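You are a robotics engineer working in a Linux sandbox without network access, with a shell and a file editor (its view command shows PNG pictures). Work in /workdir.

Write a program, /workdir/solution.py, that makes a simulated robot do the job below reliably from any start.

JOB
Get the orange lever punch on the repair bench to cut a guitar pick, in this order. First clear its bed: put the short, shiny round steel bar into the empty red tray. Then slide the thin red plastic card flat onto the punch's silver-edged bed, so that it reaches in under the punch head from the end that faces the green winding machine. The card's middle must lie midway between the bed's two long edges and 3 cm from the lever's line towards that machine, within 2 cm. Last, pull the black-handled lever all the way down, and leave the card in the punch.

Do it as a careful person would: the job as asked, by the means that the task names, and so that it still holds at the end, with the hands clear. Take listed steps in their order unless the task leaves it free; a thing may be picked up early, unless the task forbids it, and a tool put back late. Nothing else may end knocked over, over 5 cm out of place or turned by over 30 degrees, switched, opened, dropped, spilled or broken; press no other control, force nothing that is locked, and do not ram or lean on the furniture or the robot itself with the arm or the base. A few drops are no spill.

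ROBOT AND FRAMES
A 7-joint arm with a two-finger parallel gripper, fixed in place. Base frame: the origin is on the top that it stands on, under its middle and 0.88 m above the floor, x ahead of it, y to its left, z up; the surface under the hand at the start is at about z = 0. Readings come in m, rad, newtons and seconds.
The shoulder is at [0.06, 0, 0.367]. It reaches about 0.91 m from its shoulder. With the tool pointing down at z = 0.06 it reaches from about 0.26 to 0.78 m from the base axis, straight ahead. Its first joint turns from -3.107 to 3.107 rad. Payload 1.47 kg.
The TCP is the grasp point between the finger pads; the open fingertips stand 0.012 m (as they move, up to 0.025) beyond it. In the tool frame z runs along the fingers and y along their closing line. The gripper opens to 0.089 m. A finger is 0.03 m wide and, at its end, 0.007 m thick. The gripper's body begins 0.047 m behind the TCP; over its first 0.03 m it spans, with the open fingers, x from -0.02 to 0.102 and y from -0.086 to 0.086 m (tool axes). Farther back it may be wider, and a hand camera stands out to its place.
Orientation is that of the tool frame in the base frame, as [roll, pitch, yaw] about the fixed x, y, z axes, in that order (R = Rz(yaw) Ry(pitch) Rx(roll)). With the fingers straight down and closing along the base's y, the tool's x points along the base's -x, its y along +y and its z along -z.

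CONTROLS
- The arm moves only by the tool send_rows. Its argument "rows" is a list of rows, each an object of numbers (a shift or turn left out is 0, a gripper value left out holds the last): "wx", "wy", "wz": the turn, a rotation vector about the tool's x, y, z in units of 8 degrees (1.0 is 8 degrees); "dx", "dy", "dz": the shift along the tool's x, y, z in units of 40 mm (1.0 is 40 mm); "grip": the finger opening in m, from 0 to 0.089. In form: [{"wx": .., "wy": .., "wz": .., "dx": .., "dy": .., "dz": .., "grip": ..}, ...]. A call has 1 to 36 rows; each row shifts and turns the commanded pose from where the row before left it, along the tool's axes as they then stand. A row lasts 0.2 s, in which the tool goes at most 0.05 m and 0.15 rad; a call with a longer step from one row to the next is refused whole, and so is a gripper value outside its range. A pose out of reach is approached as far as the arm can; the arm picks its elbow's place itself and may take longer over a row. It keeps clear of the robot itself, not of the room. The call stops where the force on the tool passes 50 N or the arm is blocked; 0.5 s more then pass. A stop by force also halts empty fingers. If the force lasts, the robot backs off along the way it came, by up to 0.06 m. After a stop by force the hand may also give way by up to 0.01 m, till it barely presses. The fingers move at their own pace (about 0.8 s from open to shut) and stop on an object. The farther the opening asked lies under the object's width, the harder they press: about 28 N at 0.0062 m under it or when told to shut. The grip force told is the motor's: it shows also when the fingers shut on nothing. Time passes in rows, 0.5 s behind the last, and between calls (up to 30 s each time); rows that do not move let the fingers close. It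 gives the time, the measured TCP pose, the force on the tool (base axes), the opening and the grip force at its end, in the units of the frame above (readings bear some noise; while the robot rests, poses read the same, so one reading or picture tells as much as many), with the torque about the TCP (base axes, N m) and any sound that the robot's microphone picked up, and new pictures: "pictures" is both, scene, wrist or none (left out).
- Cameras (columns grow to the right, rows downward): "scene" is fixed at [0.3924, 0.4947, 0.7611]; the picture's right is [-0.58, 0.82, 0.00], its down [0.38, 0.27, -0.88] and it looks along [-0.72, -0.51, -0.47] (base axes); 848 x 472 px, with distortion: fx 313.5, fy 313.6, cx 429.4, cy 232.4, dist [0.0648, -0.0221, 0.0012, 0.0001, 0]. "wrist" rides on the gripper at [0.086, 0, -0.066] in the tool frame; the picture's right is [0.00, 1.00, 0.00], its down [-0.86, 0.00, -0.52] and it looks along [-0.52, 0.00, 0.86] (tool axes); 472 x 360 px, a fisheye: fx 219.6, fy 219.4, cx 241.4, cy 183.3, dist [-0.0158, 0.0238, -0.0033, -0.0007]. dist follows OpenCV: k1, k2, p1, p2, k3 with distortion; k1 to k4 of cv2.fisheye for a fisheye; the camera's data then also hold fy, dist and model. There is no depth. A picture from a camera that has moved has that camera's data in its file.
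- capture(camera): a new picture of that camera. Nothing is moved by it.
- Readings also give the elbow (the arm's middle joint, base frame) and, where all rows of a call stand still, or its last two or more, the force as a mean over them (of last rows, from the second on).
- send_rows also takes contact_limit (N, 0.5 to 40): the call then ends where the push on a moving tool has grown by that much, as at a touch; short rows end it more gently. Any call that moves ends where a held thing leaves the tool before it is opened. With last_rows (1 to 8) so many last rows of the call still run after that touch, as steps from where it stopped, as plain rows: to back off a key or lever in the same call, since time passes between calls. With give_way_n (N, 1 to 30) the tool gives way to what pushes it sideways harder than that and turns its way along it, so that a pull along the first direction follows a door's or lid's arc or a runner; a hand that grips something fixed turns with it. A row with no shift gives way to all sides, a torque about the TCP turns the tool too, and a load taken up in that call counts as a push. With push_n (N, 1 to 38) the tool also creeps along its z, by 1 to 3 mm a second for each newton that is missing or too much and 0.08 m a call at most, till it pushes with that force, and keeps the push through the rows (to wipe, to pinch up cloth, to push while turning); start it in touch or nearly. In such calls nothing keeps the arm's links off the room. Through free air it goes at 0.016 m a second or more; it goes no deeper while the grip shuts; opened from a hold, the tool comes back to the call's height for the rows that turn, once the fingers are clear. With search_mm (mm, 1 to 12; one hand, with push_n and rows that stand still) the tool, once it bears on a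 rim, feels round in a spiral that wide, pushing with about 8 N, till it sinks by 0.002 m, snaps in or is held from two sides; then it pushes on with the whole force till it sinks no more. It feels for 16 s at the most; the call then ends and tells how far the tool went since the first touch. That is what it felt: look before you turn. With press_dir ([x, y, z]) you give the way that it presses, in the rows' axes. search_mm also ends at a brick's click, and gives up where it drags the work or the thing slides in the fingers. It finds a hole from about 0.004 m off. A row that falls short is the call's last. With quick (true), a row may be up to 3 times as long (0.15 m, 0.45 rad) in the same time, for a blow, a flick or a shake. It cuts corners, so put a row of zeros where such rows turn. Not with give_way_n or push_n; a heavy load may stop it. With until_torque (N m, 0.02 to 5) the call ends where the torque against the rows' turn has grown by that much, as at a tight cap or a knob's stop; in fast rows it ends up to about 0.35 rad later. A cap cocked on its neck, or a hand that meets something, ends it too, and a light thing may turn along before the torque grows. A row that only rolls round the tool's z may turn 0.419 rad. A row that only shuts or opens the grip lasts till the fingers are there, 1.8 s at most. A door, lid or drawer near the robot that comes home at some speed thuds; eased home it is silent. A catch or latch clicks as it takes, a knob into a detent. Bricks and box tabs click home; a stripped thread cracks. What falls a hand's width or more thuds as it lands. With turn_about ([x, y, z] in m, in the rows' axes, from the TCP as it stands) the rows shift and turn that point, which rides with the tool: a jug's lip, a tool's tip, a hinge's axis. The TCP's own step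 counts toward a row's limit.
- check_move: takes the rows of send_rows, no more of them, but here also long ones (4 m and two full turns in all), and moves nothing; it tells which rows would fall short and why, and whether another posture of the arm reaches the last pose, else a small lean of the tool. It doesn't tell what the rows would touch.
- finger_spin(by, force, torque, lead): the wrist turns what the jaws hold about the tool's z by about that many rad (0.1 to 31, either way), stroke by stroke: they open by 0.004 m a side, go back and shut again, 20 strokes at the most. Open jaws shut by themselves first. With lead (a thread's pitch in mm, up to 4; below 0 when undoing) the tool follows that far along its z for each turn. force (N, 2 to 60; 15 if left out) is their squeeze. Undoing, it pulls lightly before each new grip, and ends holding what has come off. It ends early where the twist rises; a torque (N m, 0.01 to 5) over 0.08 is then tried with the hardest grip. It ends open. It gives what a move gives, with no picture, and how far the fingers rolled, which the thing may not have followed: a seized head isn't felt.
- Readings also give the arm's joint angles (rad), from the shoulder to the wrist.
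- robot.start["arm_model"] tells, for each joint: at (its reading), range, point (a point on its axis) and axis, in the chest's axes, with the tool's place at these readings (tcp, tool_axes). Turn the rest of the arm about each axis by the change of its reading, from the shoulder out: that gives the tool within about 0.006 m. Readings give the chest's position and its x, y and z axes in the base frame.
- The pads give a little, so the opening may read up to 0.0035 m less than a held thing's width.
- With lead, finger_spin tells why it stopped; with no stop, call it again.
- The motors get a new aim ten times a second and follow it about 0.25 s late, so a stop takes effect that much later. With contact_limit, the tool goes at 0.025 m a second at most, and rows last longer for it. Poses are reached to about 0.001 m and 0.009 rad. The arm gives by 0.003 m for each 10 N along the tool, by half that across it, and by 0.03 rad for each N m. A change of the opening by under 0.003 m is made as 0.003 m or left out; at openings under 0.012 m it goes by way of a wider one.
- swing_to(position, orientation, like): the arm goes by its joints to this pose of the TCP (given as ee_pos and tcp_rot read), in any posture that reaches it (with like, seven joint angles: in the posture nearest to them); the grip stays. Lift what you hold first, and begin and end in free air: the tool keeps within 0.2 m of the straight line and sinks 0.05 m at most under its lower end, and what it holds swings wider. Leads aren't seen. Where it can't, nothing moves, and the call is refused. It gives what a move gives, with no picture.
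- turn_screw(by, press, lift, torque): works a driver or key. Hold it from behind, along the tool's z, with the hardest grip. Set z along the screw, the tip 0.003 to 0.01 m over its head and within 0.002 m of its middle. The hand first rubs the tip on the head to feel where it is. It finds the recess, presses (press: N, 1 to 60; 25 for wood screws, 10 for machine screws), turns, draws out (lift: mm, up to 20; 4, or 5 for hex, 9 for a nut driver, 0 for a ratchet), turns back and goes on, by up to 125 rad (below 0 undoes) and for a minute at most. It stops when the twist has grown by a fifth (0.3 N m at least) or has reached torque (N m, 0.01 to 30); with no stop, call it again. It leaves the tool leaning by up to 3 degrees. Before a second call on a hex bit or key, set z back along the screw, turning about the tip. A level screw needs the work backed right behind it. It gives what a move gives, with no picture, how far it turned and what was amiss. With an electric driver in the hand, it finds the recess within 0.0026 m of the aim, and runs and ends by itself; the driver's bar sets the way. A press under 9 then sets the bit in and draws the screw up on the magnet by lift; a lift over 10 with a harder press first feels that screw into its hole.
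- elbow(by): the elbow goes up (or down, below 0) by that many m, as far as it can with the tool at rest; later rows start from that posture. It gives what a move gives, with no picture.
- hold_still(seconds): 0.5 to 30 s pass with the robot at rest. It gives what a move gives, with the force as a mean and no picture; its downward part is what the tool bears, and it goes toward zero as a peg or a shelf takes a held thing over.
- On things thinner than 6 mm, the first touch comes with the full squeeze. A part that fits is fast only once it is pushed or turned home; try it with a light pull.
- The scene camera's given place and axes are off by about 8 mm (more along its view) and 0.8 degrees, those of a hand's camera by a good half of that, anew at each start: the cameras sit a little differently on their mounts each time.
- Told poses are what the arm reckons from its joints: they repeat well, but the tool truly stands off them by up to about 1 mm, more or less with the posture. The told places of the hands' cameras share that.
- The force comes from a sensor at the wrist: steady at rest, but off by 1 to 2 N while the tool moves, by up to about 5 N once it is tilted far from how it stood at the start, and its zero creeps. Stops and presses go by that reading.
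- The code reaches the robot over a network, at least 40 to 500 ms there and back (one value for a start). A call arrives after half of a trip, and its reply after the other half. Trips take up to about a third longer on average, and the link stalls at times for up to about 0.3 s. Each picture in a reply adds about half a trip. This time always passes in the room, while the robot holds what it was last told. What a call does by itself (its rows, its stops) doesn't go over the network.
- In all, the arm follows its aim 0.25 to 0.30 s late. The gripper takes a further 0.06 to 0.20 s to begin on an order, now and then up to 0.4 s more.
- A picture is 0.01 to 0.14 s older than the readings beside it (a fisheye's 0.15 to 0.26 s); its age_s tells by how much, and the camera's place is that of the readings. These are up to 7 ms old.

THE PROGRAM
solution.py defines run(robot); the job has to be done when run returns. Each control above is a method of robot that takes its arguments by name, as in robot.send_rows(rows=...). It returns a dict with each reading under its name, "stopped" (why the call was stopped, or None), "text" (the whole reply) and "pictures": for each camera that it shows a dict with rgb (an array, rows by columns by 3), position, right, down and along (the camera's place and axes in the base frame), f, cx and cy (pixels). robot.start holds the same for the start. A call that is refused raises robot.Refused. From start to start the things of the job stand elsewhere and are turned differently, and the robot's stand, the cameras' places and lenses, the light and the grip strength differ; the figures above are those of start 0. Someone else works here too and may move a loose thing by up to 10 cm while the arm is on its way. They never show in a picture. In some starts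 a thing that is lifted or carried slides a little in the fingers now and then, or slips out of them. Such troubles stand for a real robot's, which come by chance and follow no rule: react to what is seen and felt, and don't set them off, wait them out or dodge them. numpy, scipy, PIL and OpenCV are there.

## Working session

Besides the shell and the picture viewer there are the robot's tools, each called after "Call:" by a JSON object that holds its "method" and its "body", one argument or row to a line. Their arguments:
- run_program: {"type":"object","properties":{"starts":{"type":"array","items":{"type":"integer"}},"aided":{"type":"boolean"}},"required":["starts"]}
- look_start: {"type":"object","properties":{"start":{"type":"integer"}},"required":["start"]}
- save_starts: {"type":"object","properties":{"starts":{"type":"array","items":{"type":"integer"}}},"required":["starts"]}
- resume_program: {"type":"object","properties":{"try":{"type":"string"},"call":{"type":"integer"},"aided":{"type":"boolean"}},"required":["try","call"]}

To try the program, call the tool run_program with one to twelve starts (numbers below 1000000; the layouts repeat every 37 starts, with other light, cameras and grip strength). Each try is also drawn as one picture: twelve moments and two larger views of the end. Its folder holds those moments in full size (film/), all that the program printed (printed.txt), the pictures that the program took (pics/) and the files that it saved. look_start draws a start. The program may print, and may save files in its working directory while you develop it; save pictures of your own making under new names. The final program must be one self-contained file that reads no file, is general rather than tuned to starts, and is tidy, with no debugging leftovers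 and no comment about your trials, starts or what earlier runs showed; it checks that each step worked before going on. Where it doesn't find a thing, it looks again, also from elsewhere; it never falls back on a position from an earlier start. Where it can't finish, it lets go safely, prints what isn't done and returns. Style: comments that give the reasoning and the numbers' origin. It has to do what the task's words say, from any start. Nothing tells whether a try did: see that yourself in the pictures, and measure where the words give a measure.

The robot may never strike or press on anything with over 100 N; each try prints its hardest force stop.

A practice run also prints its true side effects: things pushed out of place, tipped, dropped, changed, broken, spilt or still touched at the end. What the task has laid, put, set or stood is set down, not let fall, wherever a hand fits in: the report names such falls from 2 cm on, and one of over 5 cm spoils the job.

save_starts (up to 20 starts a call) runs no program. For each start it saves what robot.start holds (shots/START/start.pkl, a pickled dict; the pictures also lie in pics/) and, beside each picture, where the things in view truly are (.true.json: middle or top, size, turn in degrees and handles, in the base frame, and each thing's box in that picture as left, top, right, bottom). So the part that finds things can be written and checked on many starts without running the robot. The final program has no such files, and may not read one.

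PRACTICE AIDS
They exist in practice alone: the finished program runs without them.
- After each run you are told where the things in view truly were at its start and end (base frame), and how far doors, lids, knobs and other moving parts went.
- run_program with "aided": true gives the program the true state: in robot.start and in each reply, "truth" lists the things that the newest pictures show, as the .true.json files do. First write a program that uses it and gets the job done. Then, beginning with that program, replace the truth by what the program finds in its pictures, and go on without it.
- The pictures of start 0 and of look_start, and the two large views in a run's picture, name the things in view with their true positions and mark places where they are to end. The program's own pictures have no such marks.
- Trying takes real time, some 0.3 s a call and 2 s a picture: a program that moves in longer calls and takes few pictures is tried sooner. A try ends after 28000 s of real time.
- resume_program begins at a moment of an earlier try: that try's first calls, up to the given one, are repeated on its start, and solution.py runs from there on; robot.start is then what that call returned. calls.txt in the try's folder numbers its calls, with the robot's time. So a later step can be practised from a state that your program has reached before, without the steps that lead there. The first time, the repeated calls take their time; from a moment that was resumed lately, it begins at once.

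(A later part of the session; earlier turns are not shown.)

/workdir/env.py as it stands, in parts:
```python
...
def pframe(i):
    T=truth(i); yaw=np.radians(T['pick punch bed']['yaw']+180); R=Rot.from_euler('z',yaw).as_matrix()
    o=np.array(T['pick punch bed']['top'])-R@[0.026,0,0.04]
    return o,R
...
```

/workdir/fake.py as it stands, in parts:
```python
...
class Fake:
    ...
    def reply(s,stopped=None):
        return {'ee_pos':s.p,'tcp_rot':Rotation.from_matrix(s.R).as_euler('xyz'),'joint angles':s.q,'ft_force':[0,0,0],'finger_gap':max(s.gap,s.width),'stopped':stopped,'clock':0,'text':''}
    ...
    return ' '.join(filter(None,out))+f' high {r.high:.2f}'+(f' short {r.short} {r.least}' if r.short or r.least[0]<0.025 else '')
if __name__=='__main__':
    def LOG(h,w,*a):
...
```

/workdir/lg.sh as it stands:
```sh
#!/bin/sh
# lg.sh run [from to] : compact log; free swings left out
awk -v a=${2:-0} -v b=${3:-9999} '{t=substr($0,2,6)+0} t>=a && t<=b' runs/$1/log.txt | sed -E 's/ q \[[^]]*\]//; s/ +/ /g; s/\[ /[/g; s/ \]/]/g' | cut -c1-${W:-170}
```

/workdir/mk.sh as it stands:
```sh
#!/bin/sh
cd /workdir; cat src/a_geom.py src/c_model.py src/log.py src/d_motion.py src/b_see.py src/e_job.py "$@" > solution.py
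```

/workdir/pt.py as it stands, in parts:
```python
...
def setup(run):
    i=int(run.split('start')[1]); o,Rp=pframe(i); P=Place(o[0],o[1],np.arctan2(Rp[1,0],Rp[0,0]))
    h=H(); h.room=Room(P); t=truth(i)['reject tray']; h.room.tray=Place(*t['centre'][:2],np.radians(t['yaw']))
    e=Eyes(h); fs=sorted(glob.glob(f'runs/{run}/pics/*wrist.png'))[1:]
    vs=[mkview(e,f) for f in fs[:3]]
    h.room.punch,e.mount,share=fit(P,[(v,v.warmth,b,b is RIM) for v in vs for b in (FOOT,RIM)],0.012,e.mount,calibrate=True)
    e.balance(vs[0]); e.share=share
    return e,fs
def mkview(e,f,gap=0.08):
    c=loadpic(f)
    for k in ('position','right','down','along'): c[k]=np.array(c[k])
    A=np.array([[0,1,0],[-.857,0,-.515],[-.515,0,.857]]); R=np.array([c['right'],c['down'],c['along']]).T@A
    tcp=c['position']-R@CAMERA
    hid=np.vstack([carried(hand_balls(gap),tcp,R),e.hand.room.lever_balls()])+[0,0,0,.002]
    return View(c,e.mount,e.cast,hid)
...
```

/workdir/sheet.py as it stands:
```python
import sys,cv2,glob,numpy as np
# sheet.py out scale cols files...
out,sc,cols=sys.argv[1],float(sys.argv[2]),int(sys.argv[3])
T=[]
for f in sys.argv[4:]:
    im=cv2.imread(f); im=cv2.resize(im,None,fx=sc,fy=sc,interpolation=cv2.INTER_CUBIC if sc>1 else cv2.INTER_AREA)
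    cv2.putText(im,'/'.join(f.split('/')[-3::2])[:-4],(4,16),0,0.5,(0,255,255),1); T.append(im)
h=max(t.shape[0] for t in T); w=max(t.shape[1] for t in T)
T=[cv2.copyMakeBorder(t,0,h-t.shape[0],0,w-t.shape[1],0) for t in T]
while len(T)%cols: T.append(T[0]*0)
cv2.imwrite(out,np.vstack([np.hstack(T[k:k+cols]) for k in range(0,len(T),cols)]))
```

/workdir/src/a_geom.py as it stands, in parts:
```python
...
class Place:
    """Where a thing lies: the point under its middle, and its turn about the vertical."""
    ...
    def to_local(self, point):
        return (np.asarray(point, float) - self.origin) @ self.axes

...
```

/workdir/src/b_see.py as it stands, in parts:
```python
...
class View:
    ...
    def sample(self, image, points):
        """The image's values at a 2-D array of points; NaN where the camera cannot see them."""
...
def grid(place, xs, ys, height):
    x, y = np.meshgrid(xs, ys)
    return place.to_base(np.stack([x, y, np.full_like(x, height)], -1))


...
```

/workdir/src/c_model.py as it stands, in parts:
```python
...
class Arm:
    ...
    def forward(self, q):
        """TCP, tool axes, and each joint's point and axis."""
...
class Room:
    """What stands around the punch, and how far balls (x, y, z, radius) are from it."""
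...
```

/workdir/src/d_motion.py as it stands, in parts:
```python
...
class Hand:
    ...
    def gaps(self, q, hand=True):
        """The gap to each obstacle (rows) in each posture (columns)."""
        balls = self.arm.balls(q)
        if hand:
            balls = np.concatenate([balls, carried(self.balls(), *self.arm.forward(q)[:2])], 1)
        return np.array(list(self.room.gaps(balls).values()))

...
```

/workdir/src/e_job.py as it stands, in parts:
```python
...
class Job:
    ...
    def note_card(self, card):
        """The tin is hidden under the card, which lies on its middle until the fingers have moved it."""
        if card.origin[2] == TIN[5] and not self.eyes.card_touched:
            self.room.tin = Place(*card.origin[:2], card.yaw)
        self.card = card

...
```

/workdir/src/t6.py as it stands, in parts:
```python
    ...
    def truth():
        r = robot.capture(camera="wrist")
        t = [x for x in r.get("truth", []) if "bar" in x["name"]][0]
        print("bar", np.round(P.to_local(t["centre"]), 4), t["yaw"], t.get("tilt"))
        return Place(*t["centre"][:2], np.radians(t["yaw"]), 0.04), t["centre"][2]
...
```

Call:
{"method": "run_program", "body": {
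  "starts": [185,188,190,196],
  "aided": true
}}

```text
start 185: the program ran to its end; ended at 603 s after 335 calls; force stops 0; side effects: none; picture: runs/024_start185/film.png
truly, at the start (base frame, m): steel tone bar middle [0.273, -0.425, 0.052], turned 53.0 degrees; reject tray middle [0.229, -0.192, 0.015], turned -81.0 degrees; celluloid blank middle [0.1, -0.2, 0.022], turned -90.0 degrees; pick punch bed top [0.266, -0.44, 0.04], turned 180.0 degrees; pick punch lever middle [0.24, -0.385, 0.155], turned to -0.0 degrees (shut 0.0, open 27.0); pickup winder crank middle [0.478, -0.43, 0.122], turned to 0.0 degrees (shut 0.0, open 360.0)
truly, at the end (base frame, m): steel tone bar middle [0.228, -0.192, 0.014], turned -156.0 degrees; reject tray middle [0.229, -0.192, 0.015], turned -81.0 degrees; celluloid blank middle [-0.135, -0.21, 0.001], turned 0.0 degrees; pick punch bed top [0.266, -0.44, 0.04], turned 180.0 degrees; pick punch lever middle [0.24, -0.385, 0.155], turned to -0.0 degrees (shut 0.0, open 27.0); oil dish middle [0.5, 0.045, 0.013], turned -90.0 degrees; pliers middle [0.752, 0.034, 0.008], turned -90.0 degrees; guitar tuner power switch middle [0.718, -0.229, 0.039], turned to -0.0 degrees (shut 0.0, open 24.0); felt dauber middle [0.39, 0.045, 0.029], turned -90.0 degrees; guitar tuner middle [0.7, -0.25, 0.019], turned 180.0 degrees; sponge middle [0.44, -0.22, 0.016]; cross screwdriver middle [0.87, 0.035, 0.015], turned -90.0 degrees; pickup winder zero button middle [0.55, -0.387, 0.058], slid to -0.0 (shut 0.0, open 0.003); pickup bobbin middle [0.618, -0.42, 0.1], turned to -0.0 degrees (shut 0.0, open 360.0); pickup winder crank middle [0.478, -0.43, 0.122], turned to 0.0 degrees (shut 0.0, open 360.0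)
truly, parts that move: pick punch lever turns from 0 (shut) to 27 (open) degrees: -0 at the start, -0 to -0 on the way, -0 at the end; pickup winder crank turns from 0 (shut) to 360 (open) degrees: 0 at the start, 0 to 0 on the way, 0 at the end; pickup bobbin turns from 0 (shut) to 360 (open) degrees: -0 at the start, -0 to -0 on the way, -0 at the end; pickup winder zero button slides from 0 (shut) to 3 (open) mm: -0 at the start, -0 to -0 on the way, -0 at the end; guitar tuner power switch turns from 0 (shut) to 24 (open) degrees: -0 at the start, -0 to -0 on the way, -0 at the end; turntable start button slides from 0 (shut) to 3 (open) mm: -0 at the start, -0 to -0 on the way, -0 at the end; turntable platter turns from 0 (shut) to 360 (open) degrees: 0 at the start, 0 to 0 on the way, 0 at the end; turntable speed switch turns from 0 (shut) to 44 (open) degrees: -0 at the start, -0 to -0 on the way, -0 at the end
putting the bar into the tray: TEST drop bar at [0.08 0.15 0.1 ]
sliding the card into the punch: TEST drop card at [-0.01  0.07  0.26]
sliding the card into the punch: the card is nowhere to be seen
sliding the card into the punch: the card is nowhere to be seen
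sliding the card into the punch: the card is nowhere to be seen
sliding the card into the punch: the card is nowhere to be seen
Not done: sliding the card into the punch; pulling the lever

start 188: the program ran to its end; ended at 486 s after 222 calls; force stops 0; side effects: none; picture: runs/024_start188/film.png
truly, at the start (base frame, m): steel tone bar middle [0.513, -0.125, 0.052], turned -5.0 degrees; reject tray middle [0.339, 0.11, 0.015], turned -19.0 degrees; celluloid blank middle [0.212, -0.071, 0.022], turned -45.0 degrees; pick punch bed top [0.499, -0.123, 0.04], turned -135.0 degrees; pick punch lever middle [0.442, -0.103, 0.155], turned to -0.0 degrees (shut 0.0, open 27.0); sponge middle [0.467, 0.156, 0.016]; pickup winder crank middle [0.642, 0.034, 0.122], turned to 0.0 degrees (shut 0.0, open 360.0)
truly, at the end (base frame, m): steel tone bar middle [0.34, 0.113, 0.014], turned 26.0 degrees; reject tray middle [0.34, 0.11, 0.015], turned -19.0 degrees; celluloid blank middle [0.501, -0.123, 0.041], turned -136.0 degrees; pick punch bed top [0.499, -0.123, 0.04], turned -135.0 degrees; pick punch lever middle [0.442, -0.103, 0.155], turned to -0.0 degrees (shut 0.0, open 27.0); pickup winder crank middle [0.642, 0.034, 0.122], turned to 0.0 degrees (shut 0.0, open 360.0); sponge middle [0.454, 0.179, 0.016]; guitar polish tin middle [0.213, -0.071, 0.011], turned -45.0 degrees; pickup winder zero button middle [0.662, 0.116, 0.058], slid to -0.0 (shut 0.0, open 0.003); felt dauber middle [0.244, 0.308, 0.029], turned -45.0 degrees; pickup bobbin middle [0.734, 0.14, 0.1], turned to -0.0 degrees (shut 0.0, open 360.0); oil dish middle [0.322, 0.386, 0.013], turned -45.0 degrees
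truly, parts that move: pick punch lever turns from 0 (shut) to 27 (open) degrees: -0 at the start, -0 to 25.6 on the way, -0 at the end; pickup winder crank turns from 0 (shut) to 360 (open) degrees: 0 at the start, 0 to 0 on the way, 0 at the end; pickup winder zero button slides from 0 (shut) to 3 (open) mm: -0 at the start, -0 to -0 on the way, -0 at the end; pickup bobbin turns from 0 (shut) to 360 (open) degrees: -0 at the start, -0 to -0 on the way, -0 at the end; guitar tuner power switch turns from 0 (shut) to 24 (open) degrees: -0 at the start, -0 to -0 on the way, -0 at the end; turntable start button slides from 0 (shut) to 3 (open) mm: -0 at the start, -0 to -0 on the way, -0 at the end; turntable platter turns from 0 (shut) to 360 (open) degrees: 0 at the start, 0 to 0 on the way, 0 at the end
putting the bar into the tray: TEST drop bar at [0.13 0.12 0.13]
putting the bar into the tray: the bar is hemmed in
putting the bar into the tray: the bar is hemmed in
sliding the card into the punch: TEST drop card at [-0.08  0.1   0.2 ]
Done.

start 190: the program ran to its end; ended at 331 s after 182 calls; force stops 0; side effects: none; picture: runs/024_start190/film.png
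truly, at the start (base frame, m): steel tone bar middle [0.172, -0.446, 0.05], turned -14.0 degrees; reject tray middle [0.197, -0.158, 0.015], turned 164.0 degrees; celluloid blank middle [0.0, -0.2, 0.022], turned -90.0 degrees; pick punch bed top [0.166, -0.44, 0.04], turned 180.0 degrees; pick punch lever middle [0.14, -0.385, 0.155], turned to -0.0 degrees (shut 0.0, open 27.0); vinyl record middle [-0.34, -0.44, 0.394], turned -90.0 degrees; empty record sleeve middle [-0.34, -0.44, 0.392], turned -90.0 degrees
truly, at the end (base frame, m): steel tone bar middle [0.214, -0.154, 0.015], turned 14.0 degrees; reject tray middle [0.197, -0.158, 0.015], turned 164.0 degrees; celluloid blank middle [0.167, -0.439, 0.041], turned 0.0 degrees; pick punch bed top [0.166, -0.44, 0.04], turned 180.0 degrees; pick punch lever middle [0.14, -0.385, 0.155], turned to -0.0 degrees (shut 0.0, open 27.0); sponge middle [0.34, -0.22, 0.016]; guitar polish tin middle [0.0, -0.201, 0.011], turned -90.0 degrees; pickup winder zero button middle [0.45, -0.387, 0.058], slid to -0.0 (shut 0.0, open 0.003); felt dauber middle [0.29, 0.045, 0.029], turned -90.0 degrees; pickup bobbin middle [0.518, -0.42, 0.1], turned to -0.0 degrees (shut 0.0, open 360.0); oil dish middle [0.4, 0.045, 0.013], turned -90.0 degrees
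truly, parts that move: pick punch lever turns from 0 (shut) to 27 (open) degrees: -0 at the start, -0 to 25.6 on the way, -0 at the end; pickup winder crank turns from 0 (shut) to 360 (open) degrees: 0 at the start, 0 to 0 on the way, 0 at the end; pickup winder zero button slides from 0 (shut) to 3 (open) mm: -0 at the start, -0 to -0 on the way, -0 at the end; pickup bobbin turns from 0 (shut) to 360 (open) degrees: -0 at the start, -0 to -0 on the way, -0 at the end; turntable start button slides from 0 (shut) to 3 (open) mm: -0 at the start, -0 to -0 on the way, -0 at the end; turntable platter turns from 0 (shut) to 360 (open) degrees: 0 at the start, 0 to 0 on the way, 0 at the end
putting the bar into the tray: TEST drop bar at [0.09 0.02 0.11]
sliding the card into the punch: TEST drop card at [-0.09  0.1   0.21]
Done.

start 196: the program ran to its end; ended at 624 s after 265 calls; force stops 0; side effects: none; picture: runs/024_start196/film.png
truly, at the start (base frame, m): steel tone bar middle [0.428, 0.274, 0.052], turned -126.0 degrees; reject tray middle [0.278, 0.256, 0.015], turned 95.0 degrees; celluloid blank middle [0.2, 0.1, 0.022], turned 0.0 degrees; pick punch bed top [0.44, 0.266, 0.04], turned -90.0 degrees; pick punch lever middle [0.385, 0.24, 0.155], turned to -0.0 degrees (shut 0.0, open 27.0)
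truly, at the end (base frame, m): steel tone bar middle [0.279, 0.26, 0.014], turned -10.0 degrees; reject tray middle [0.279, 0.261, 0.015], turned 95.0 degrees; celluloid blank middle [0.357, -0.111, 0.395], turned 99.0 degrees; pick punch bed top [0.44, 0.266, 0.04], turned -90.0 degrees; pick punch lever middle [0.385, 0.24, 0.155], turned to -0.0 degrees (shut 0.0, open 27.0); oil dish middle [-0.045, 0.5, 0.013], turned 0.0 degrees; pliers middle [-0.034, 0.752, 0.008], turned 0.0 degrees; felt dauber middle [-0.045, 0.39, 0.029], turned 0.0 degrees; guitar tuner middle [0.25, 0.7, 0.019], turned -90.0 degrees; sponge middle [0.22, 0.44, 0.016]; cross screwdriver middle [-0.035, 0.87, 0.015], turned 0.0 degrees; pickup winder zero button middle [0.387, 0.55, 0.058], slid to -0.0 (shut 0.0, open 0.003); pickup bobbin middle [0.42, 0.618, 0.1], turned to -0.0 degrees (shut 0.0, open 360.0); ultrasonic bath stop button middle [0.302, 0.835, 0.026], slid to -0.0 (shut 0.0, open 0.003); pickup winder crank middle [0.43, 0.478, 0.122], turned to 0.0 degrees (shut 0.0, open 360.0); ultrasonic bath start button middle [0.302, 0.87, 0.026], slid to -0.0 (shut 0.0, open 0.003)
truly, parts that move: pick punch lever turns from 0 (shut) to 27 (open) degrees: -0 at the start, -0 to -0 on the way, -0 at the end; pickup winder crank turns from 0 (shut) to 360 (open) degrees: 0 at the start, 0 to 0 on the way, 0 at the end; pickup bobbin turns from 0 (shut) to 360 (open) degrees: -0 at the start, -0 to -0 on the way, -0 at the end; guitar tuner power switch turns from 0 (shut) to 24 (open) degrees: -0 at the start, -0 to -0 on the way, -0 at the end; pickup winder zero button slides from 0 (shut) to 3 (open) mm: -0 at the start, -0 to -0 on the way, -0 at the end; turntable start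 button slides from 0 (shut) to 3 (open) mm: -0 at the start, -0 to -0 on the way, -0 at the end; turntable platter turns from 0 (shut) to 360 (open) degrees: 0 at the start, 0 to 0 on the way, 0 at the end; tonearm turns from 0 (shut) to 46 (open) degrees: 0 at the start, 0 to 0 on the way, 0 at the end
putting the bar into the tray: TEST drop bar at [0.1  0.02 0.12]
sliding the card into the punch: TEST drop card at [-0.11  0.15  0.18]
sliding the card into the punch: the held thing left the tool; the commanded pose is now the measured one
sliding the card into the punch: the card is nowhere to be seen
sliding the card into the punch: the card is nowhere to be seen
sliding the card into the punch: the card is nowhere to be seen
Not done: sliding the card into the punch; pulling the lever
```

```bash
cd /workdir && ./mk.sh; W=150 ./lg.sh 024_start185 175 345 | grep -E "see|sweep|TROUBLE|STOP|find_bri|slide" | cut -c1-120 | awk 'NR<=60'; echo; W=150 ./lg.sh 024_start196 150 420 | grep -E "sweep|TROUBLE|find_bri|route|gap 0.001[0-9]" | cut -c1-110
```

```text
[175.1] move [-0.0142 0.0679 0.2577] z[-0.56 0.08 -0.83] err [-26.9 9. -24.8] F [-0.4 0.4 0.2] gap 0.0 STOP TEST drop ca
[175.1] TROUBLE TEST drop card at [-0.01 0.07 0.26]
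[177.3] choose find_bri 2.4255 0.26 0.0
[184.1] see 0.043 at [-0.0102 0.2136 0.] yaw 9.9 score 0.26 share 0.50
[184.1] see 0.043 at [-0.0189 0.2041 0.021] yaw 10.0 score 0.24 share 0.56
[184.1] see 0.043 at [-0.027 0.1955 0.04] yaw 10.0 score 0.32 share 0.55
[185.6] see 0.043 at [-0.0097 0.2133 0.] yaw 10.1 score 0.26 share 0.37
[185.6] see 0.043 at [-0.0232 0.2039 0.021] yaw 10.3 score 0.26 share 0.40
[185.6] see 0.043 at [-0.0531 0.2078 0.04] yaw -81.0 score 0.35 share 0.48
[187.4] see 0.043 at [-0.2279 -0.0965 0.] yaw 86.4 score 0.59 share 0.62
[187.4] see 0.043 at [-0.224 -0.0827 0.021] yaw 86.5 score 0.55 share 0.45
[187.4] see 0.043 at [-0.2204 -0.0702 0.04] yaw 86.5 score 0.46 share 0.41
[193.2] see 0.043 at [-0.2251 -0.0959 0.] yaw 86.4 score 0.94 share 1.00
[193.2] see 0.043 at [-0.2075 -0.0856 0.021] yaw 86.7 score 0.82 share 0.47
[193.2] see 0.043 at [-0.2024 -0.0755 0.04] yaw 86.3 score 0.61 share 0.42
[193.2] sweep [-0.2704 0.0366 0.] 38.3194
[193.2] choose slide.<l 0.7059 0.0 3.1416 75.0 0.0
[203.3] move [-0.2246 -0.0968 0.0263] z[-0.02 -0.26 -0.97] err [0.3 -0.4 8.1] F [-0.3 0.2 -0.1] gap 0.0 STOP stopped in 
[222.9] see 0.043 at [-0.2728 0.0347 0.] yaw 40.3 score 0.95 share 1.00
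[222.9] see 0.043 at [-0.2566 0.0339 0.021] yaw 40.2 score 0.82 share 0.48
[222.9] see 0.043 at [-0.2349 0.0252 0.04] yaw 40.5 score 0.67 share 0.43
[222.9] sweep [-0.3164 0.1678 0.] -0.0
[222.9] choose slide.<l 0.8859 0.0 2.618 60.0 0.0
[234.8] move [-0.2672 0.0354 0.0244] z[-0.49 -0.09 -0.87] err [-0.4 -0.3 6.9] F [-0.4 0.4 1.3] gap 0.0 STOP stopped in r
[255.4] see 0.043 at [-0.3167 0.1556 0.] yaw 2.3 score 0.95 share 0.99
[255.4] see 0.043 at [-0.3089 0.1469 0.021] yaw 2.4 score 0.86 share 0.47
[255.4] see 0.043 at [-0.3014 0.1387 0.04] yaw 2.3 score 0.74 share 0.43
[255.4] sweep [-0.34 0.24 0.] -0.0
[255.4] choose slide.<l 1.1338 0.0 2.618 45.0 0.0
[269.5] move [-0.3056 0.1502 0.022] z[-0.62 0.33 -0.71] err [0.3 0.5 6.9] F [0.1 0.2 1.6] gap 0.0 STOP stopped in row 12
[297.9] see 0.043 at [-0.3396 0.2301 0.] yaw -0.6 score 0.99 share 1.00
[297.9] see 0.043 at [-0.3629 0.2124 0.021] yaw -0.3 score 0.70 share 0.43
[297.9] see 0.043 at [-0.3539 0.1968 0.04] yaw 0.0 score 0.45 share 0.34
[301.7] move [-0.3348 0.2305 0.0315] z[0.74 -0.01 -0.67] err [0. 0.4 8.6] F [0.4 -0. 0.9] gap 0.0216 STOP stopped in row
[312.5] see 0.043 at [-0.3776 0.2304 0.] yaw -1.0 score 0.32 share 0.73
[312.5] see 0.043 at [-0.393 0.2411 0.021] yaw -2.8 score 0.29 share 0.48
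[312.5] see 0.043 at [-0.2549 0.3044 0.04] yaw -48.1 score 0.27 share 0.00
[313.9] see 0.043 at [-0.3768 0.2302 0.] yaw -0.3 score 0.32 share 0.66
[313.9] see 0.043 at [-0.3845 0.2408 0.021] yaw -3.1 score 0.29 share 0.48
[313.9] see 0.043 at [-0.2549 0.3044 0.04] yaw -48.1 score 0.27 share 0.00
[325.6] see 0.043 at [-0.3757 0.2285 0.] yaw -1.1 score 0.92 share 0.80
[325.6] see 0.043 at [-0.3625 0.2132 0.021] yaw 1.7 score 0.85 share 0.47
[325.6] see 0.043 at [-0.3497 0.1997 0.04] yaw 1.0 score 0.73 share 0.43
[336.9] see 0.043 at [-0.3775 0.2318 0.] yaw -1.6 score 0.32 share 0.73
[336.9] see 0.043 at [-0.3849 0.2467 0.021] yaw 1.7 score 0.29 share 0.47
[336.9] see 0.043 at [-0.3922 0.2498 0.04] yaw -1.7 score 0.22 share 0.43
[343.5] see 0.043 at [-0.0246 0.3085 0.] yaw 11.0 score 0.27 share 0.30
[343.5] see 0.043 at [-0.0463 0.2153 0.021] yaw -80.5 score 0.30 share 0.51
[343.5] see 0.043 at [-0.064 0.2069 0.04] yaw -80.4 score 0.44 share 0.51

[167.9] route 0.0 28.0
[191.8] route 0.0 31.0
[191.8] route 0.0 58.0
[191.8] route 0.0 24.0
[191.8] route 0.0 49.0
[206.8] route 0.0 30.0
[215.8] route 0.0 0.0
[235.7] move [-0.1398 0.1812 0.049] z[0.01 0.95 -0.32] err [-0.1 -0.1 0.5] F [-0.3 1.3 2.1] gap 0.0012 
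[236.7] move [-0.1398 0.1812 0.0491] z[0.01 0.95 -0.32] err [-0.1 -0.1 0.6] F [-0.2 1.3 2.] gap 0.0012 
[240.2] move [-0.1396 0.1824 0.136] z[0.01 0.74 -0.67] err [0. 0.1 -0.2] F [-0.1 0.8 -0.7] gap 0.0012 
[240.2] route 0.3636 110.0
[240.2] route 0.3636 62.0
[240.2] route 0.4545 21.0
[240.2] route 0.3636 19.0
[254.7] TROUBLE TEST drop card at [-0.11 0.15 0.18]
[257.4] choose find_bri 1.1645 0.2 0.0
[265.1] route 0.0 7.0
[269.4] sweep [-0.12 0.14 0.] -35.6431
[275.0] route 0.0 5.0
[298.4] route 0.0 4.0
[304.4] sweep [-0.14 0.14 0.] -36.236
[337.2] sweep [-0.22 0.16 0.] -7.7695
[372.5] sweep [-0.3444 0.1998 0.] 0.0
[378.1] route 0.5455 103.0
```

```bash
cd /workdir && ls runs/024_start185/pics/*wrist.png | awk -F/ '{printf "%s ", $NF}'; echo; grep -n "capture" runs/024_start185/calls.txt | sed -n '18,28p' | cut -c1-80; W=150 ./lg.sh 024_start196 265 480 | grep -E "see 0.043 at.* 0.\] |sweep|TROUBLE|STOP|gap 0.001[0-9]" | cut -c1-130 | head -40
```

```text
000_wrist.png 005_wrist.png 009_wrist.png 014_wrist.png 016_wrist.png 021_wrist.png 024_wrist.png 050_wrist.png 055_wrist.png 058_wrist.png 074_wrist.png 082_wrist.png 089_wrist.png 096_wrist.png 115_wrist.png 117_wrist.png 119_wrist.png 122_wrist.png 136_wrist.png 153_wrist.png 177_wrist.png 186_wrist.png 188_wrist.png 195_wrist.png 200_wrist.png 206_wrist.png 208_wrist.png 210_wrist.png 214_wrist.png 217_wrist.png 220_wrist.png 223_wrist.png 225_wrist.png 227_wrist.png 235_wrist.png 237_wrist.png 243_wrist.png 250_wrist.png 256_wrist.png 258_wrist.png 260_wrist.png 265_wrist.png 268_wrist.png 271_wrist.png 273_wrist.png 275_wrist.png 277_wrist.png 286_wrist.png 288_wrist.png 293_wrist.png 300_wrist.png 305_wrist.png 307_wrist.png 309_wrist.png 313_wrist.png 317_wrist.png 320_wrist.png 322_wrist.png 324_wrist.png 326_wrist.png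 334_wrist.png 336_wrist.png 344_wrist.png 351_wrist.png 355_wrist.png 357_wrist.png 359_wrist.png 363_wrist.png 366_wrist.png 369_wrist.png 371_wrist.png 374_wrist.png 376_wrist.png 
112:112 223.0 s capture
127:127 255.5 s capture
146:146 298.0 s capture
154:154 312.6 s capture
156:156 314.0 s capture
162:162 325.6 s capture
167:167 337.0 s capture
172:172 343.5 s capture
174:174 347.7 s capture
176:176 349.3 s capture
180:180 353.7 s capture
[265.1] see 0.043 at [-0.081 0.2401 0.] yaw -88.6 score 0.80 share 0.30
[269.4] see 0.043 at [-0.0829 0.2333 0.] yaw -83.8 score 0.86 share 0.84
[269.4] sweep [-0.12 0.14 0.] -35.6431
[282.4] move [-0.0835 0.2133 0.0382] z[0.2 0.46 -0.87] err [0.1 -0.3 20.7] F [0.3 0.4 0.5] gap 0.0 STOP stopped in row 7: the forc
[304.4] see 0.043 at [-0.0954 0.1777 0.] yaw -84.4 score 0.91 share 1.00
[304.4] sweep [-0.14 0.14 0.] -36.236
[316.5] move [-0.098 0.1721 0.0247] z[0.2 0.45 -0.87] err [-0.2 -0.1 7.2] F [0.2 0.2 0.6] gap 0.0 STOP stopped in row 11: the forc
[337.2] see 0.043 at [-0.1341 0.1464 0.] yaw -55.9 score 0.95 share 1.00
[337.2] sweep [-0.22 0.16 0.] -7.7695
[349.6] move [-0.1333 0.1395 0.0248] z[-0.04 0.5 -0.87] err [0.2 -0.9 7.3] F [-0.1 -0.2 1.4] gap 0.0 STOP stopped in row 11: the f
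[372.5] see 0.043 at [-0.2103 0.1596 0.] yaw -18.1 score 0.95 share 1.00
[372.5] sweep [-0.3444 0.1998 0.] 0.0
[403.7] move [-0.2222 0.1573 0.022] z[0.69 0.14 -0.71] err [-0. 0. 6.9] F [0.1 -0. 0.4] gap 0.0 STOP stopped in row 12: the force 
[417.0] see 0.043 at [-0.3402 0.1988 0.] yaw -0.8 score 0.97 share 1.00
[421.6] move [-0.335 0.1985 0.0313] z[0.74 -0.01 -0.67] err [0.4 -0.2 8.4] F [0.5 -0. 1.5] gap 0.0215 STOP stopped in row 5: the f
[427.3] see 0.043 at [-0.3775 0.199 0.] yaw -1.0 score 0.97 share 1.00
[434.9] move [-0.4165 0.1997 0.0285] z[0.95 -0.02 -0.32] err [-0. -0. 1.] F [0.3 0.1 1.6] gap 0.0012 
[435.9] move [-0.4166 0.1997 0.0281] z[0.95 -0.02 -0.32] err [-0.1 -0. 0.6] F [0.1 0.2 2.3] gap 0.0012 
[439.3] move [-0.415 0.1996 0.1363] z[0.75 -0.01 -0.67] err [0.5 -0.1 0.1] F [0.5 0.2 -0.6] gap 0.0012 
[470.6] move [-0.4453 0.2215 0.1348] z[0.78 0.07 -0.63] err [-0. -0.4 0.2] F [0.5 -0.1 -0.2] gap 0.0012 
[473.3] move [-0.5901 0.301 0.2139] z[0.6 0.27 -0.76] err [0.5 0.1 -1.] F [0.2 0.5 -0.8] gap 0.0012 
[475.1] move [-0.6414 0.2868 0.5076] z[0.08 0.17 -0.98] err [0.9 -0.1 0.5] F [0.5 0.2 -0.3] gap 0.0012 
[477.6] move [-0.5423 0.114 0.5257] z[-0.03 0.15 -0.99] err [-0.4 0.2 -0.5] F [0.2 0.2 -0.5] gap 0.0012 
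[479.4] move [-0.3955 0.0192 0.5418] z[-0.09 0.09 -0.99] err [-18.8 6.3 -2.3] F [1.8 -0.2 -0.7] gap 0.0 STOP the held thing left t
[479.4] TROUBLE the held thing left the tool; the commanded pose is now the measured one
```

```bash
cd /workdir && python3 sheet.py v/a.png 0.8 4 runs/024_start185/pics/{177,186,195,200}_wrist.png
```

```text
(no output)
```

View /workdir/v/a.png

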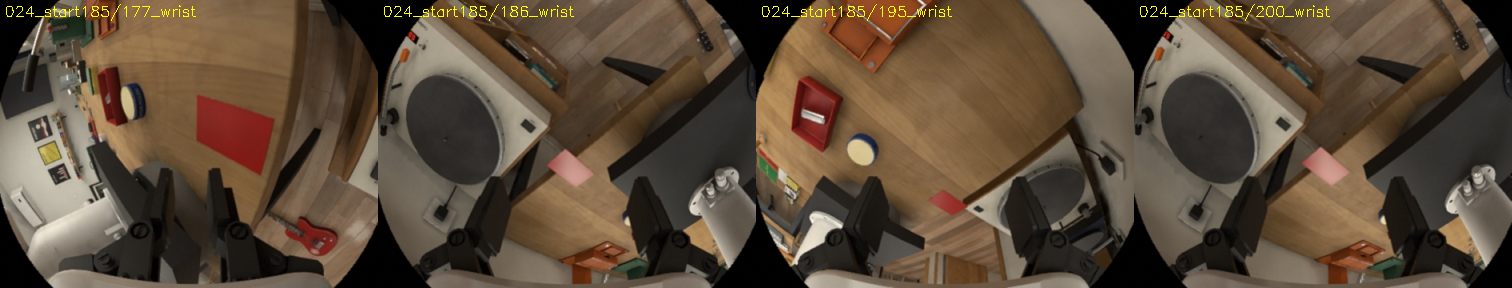

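```bash
cd /workdir && cat > /tmp/r2.py <<'EOF'
exec(open('pt.py').read())
e,fs=setup('024_start185'); P=e.hand.room.punch
for n,(u,w) in (('177',(-0.34,0.23)),('186',(-0.377,0.23)),('195',(-0.377,0.23))):
    v=mkview(e,f'runs/024_start185/pics/{n}_wrist.png'); v.hidden=v.hidden[:0]
    for name,du,dv in (('card',0,0),('wood',0.02,-0.06),('beyond',-0.07,0)):
        r=v.sample(v.redness,grid(P,u+du+np.arange(-.02,.02,.002),w+dv+np.arange(-.015,.015,.002),0)); print(n,name,np.nanpercentile(r,[5,50,95]).round(2),end=' | ')
    print()
for run in ('013_start37','013_start40','013_start42','013_start45','013_start46','020_start149','020_start151','019_start117'):
    e,fs=setup(run); P=e.hand.room.punch; v=mkview(e,fs[-2])
    r=v.sample(v.redness,grid(P,np.arange(-.065,-.03,.002),np.arange(-.025,.025,.002),0.04)); c=v.sample(v.redness,grid(P,np.arange(0,.06,.002),np.arange(-.02,.02,.002),0.04)); f=v.sample(v.redness,grid(P,np.arange(-.07,.07,.002),np.arange(-.13,.1,.002),0.01))
    print(run,np.nanpercentile(r,[5,50,95]).round(2),np.nanpercentile(c,[5,50,95]).round(2),np.nanpercentile(f,[5,50,75]).round(2))
EOF
./py /tmp/r2.py 2>&1 | grep -v Warn
cat > /tmp/f8.py <<'EOF'
exec(open('fake.py').read().split("if __name__")[0])
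def LOG(h,w,*a): pass
for i in map(int,sys.argv[1:]):
    r=Fake(i); job=r.job=Job(r); hand=job.hand; o,Rp=pframe(i); P=Place(o[0],o[1],np.arctan2(Rp[1,0],Rp[0,0])); hand.room=Room(P); T=truth(i)
    def at(n,z): return Place(*T[n]['centre'][:2],np.radians(T[n]['yaw']),z)
    job.room.tray=at('reject tray',0); job.note_card(at('celluloid blank',0.021)); hand.margin=0.025
    hand.load=np.array([(x, 0, z, 0.012) for x in (-0.018, 0.018) for z in (0.03, 0.055, 0.08)]); r.gap=0.001; hand.now=r.reply()
    # map: for wrist positions, best arm clearance
    print(i,P.to_local([0,0,0]).round(2))
    rng=np.random.default_rng(0); n=150000
    q=rng.uniform([-3.05,-0.6,-1.8,1.4,-2,-0.3,-3],[3.05,1.6,1.8,3.05,2,2.6,3],(n,7))
    t,ax,pts,_=hand.arm.forward(q); w=P.to_local(pts[:,5]); tl=P.to_local(t)
    keep=(w[:,0]>-0.5)&(w[:,0]<-0.15)&(w[:,1]<0.36)&(w[:,2]<0.52)&(w[:,2]>0.1)
    q,w=q[keep],w[keep]; g=hand.gaps(q,hand=False).min(0)
    for u in np.arange(-0.44,-0.2,0.04):
        m=(abs(w[:,0]-u)<0.01)&(g>0.03)
        print('  u',round(u,2),m.sum(),'v range',w[m,1].min().round(2),'z',w[m,2].min().round(2),w[m,2].max().round(2),'median q',np.median(q[m],0).round(1)[:4], 'best',g[m].max().round(2)) if m.any() else print(u,'none')
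EOF
./py /tmp/f8.py 11 5
```

```text
177 card [0.92 0.99 1.1 ] | 177 wood [-0.17 -0.16 -0.14] | 177 beyond [-0.15 -0.06 -0.03] | 
186 card [0.18 0.19 0.26] | 186 wood [-0.14 -0.12 -0.1 ] | 186 beyond [-0.09 -0.07 -0.06] | 
195 card [0.71 0.83 0.89] | 195 wood [-0.15 -0.14 -0.12] | 195 beyond [-0.07 -0.06 -0.04] | 
013_start37 [-0.1  -0.08 -0.06] [0.94 1.04 1.1 ] [-0.23  0.02  0.13]
013_start40 [-0.09 -0.08 -0.05] [0.88 0.97 1.04] [-0.24 -0.02  0.09]
013_start42 [-0.12 -0.09 -0.05] [0.92 1.01 1.09] [-0.24  0.01  0.13]
013_start45 [-0.14 -0.1  -0.05] [0.91 1.03 1.16] [-0.27  0.    0.1 ]
013_start46 [-0.1  -0.08 -0.06] [0.9  1.02 1.08] [-0.23 -0.    0.09]
020_start149 [-0.06 -0.04 -0.01] [0.97 1.06 1.12] [-0.19  0.04  0.14]
020_start151 [-0.11 -0.09 -0.06] [0.93 1.02 1.1 ] [-0.25 -0.01  0.1 ]
019_start117 [-0.13 -0.1  -0.07] [0.96 1.04 1.12] [-0.22  0.    0.1 ]
11 [-0.24  0.44  0.  ]
  u -0.44 451 v range -0.05 z 0.11 0.52 median q [-1.6  0.2  0.4  2.8] best 0.14
  u -0.4 397 v range -0.07 z 0.13 0.52 median q [-1.6  0.3  0.5  3. ] best 0.15
  u -0.36 191 v range -0.05 z 0.13 0.52 median q [-1.5  0.7  0.5  3. ] best 0.11
  u -0.32 121 v range -0.06 z 0.12 0.52 median q [-1.6  1.1  0.6  2.9] best 0.09
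  u -0.28 119 v range -0.07 z 0.15 0.52 median q [ 0.7  1.  -0.7  2.7] best 0.09
  u -0.24 202 v range -0.07 z 0.11 0.52 median q [ 0.9  0.9 -0.7  2.7] best 0.09
5 [-0.14  0.44  0.  ]
  u -0.44 200 v range 0.03 z 0.12 0.52 median q [-1.   0.6  0.5  2.2] best 0.16
  u -0.4 301 v range 0.0 z 0.12 0.52 median q [-0.9  0.3  0.3  2.3] best 0.15
  u -0.36 343 v range -0.02 z 0.14 0.52 median q [-0.7  0.3  0.5  2.5] best 0.15
  u -0.32 399 v range -0.04 z 0.14 0.52 median q [-1.   0.2  0.3  2.6] best 0.16
  u -0.28 467 v range -0.04 z 0.12 0.52 median q [-1.1  0.3  0.   2.8] best 0.16
  u -0.24 615 v range -0.06 z 0.14 0.52 median q [-1.   0.4 -0.2  2.8] best 0.16
```

```bash
cd /workdir && cat mk.sh && wc -l src/*.py solution.py && ls runs | tail -20
```

```text
#!/bin/sh
cd /workdir; cat src/a_geom.py src/c_model.py src/log.py src/d_motion.py src/b_see.py src/e_job.py "$@" > solution.py
    64 src/a_geom.py
   218 src/b_see.py
   185 src/c_model.py
   210 src/d_motion.py
   642 src/e_job.py
    18 src/log.py
    23 src/t0.py
    67 src/t1.py
    97 src/t2.py
    15 src/t3.py
    10 src/t4.py
    14 src/t5.py
    33 src/t6.py
    12 src/t7.py
    26 src/t8.py
    26 src/t9.py
  1337 solution.py
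  2997 total
017_start40
018_start47
019_start112
019_start113
019_start116
019_start117
019_start131
019_start146
020_start149
020_start150
020_start151
020_start154
020_start168
021_start168
022_start114
023_start114
024_start185
024_start188
024_start190
024_start196
```

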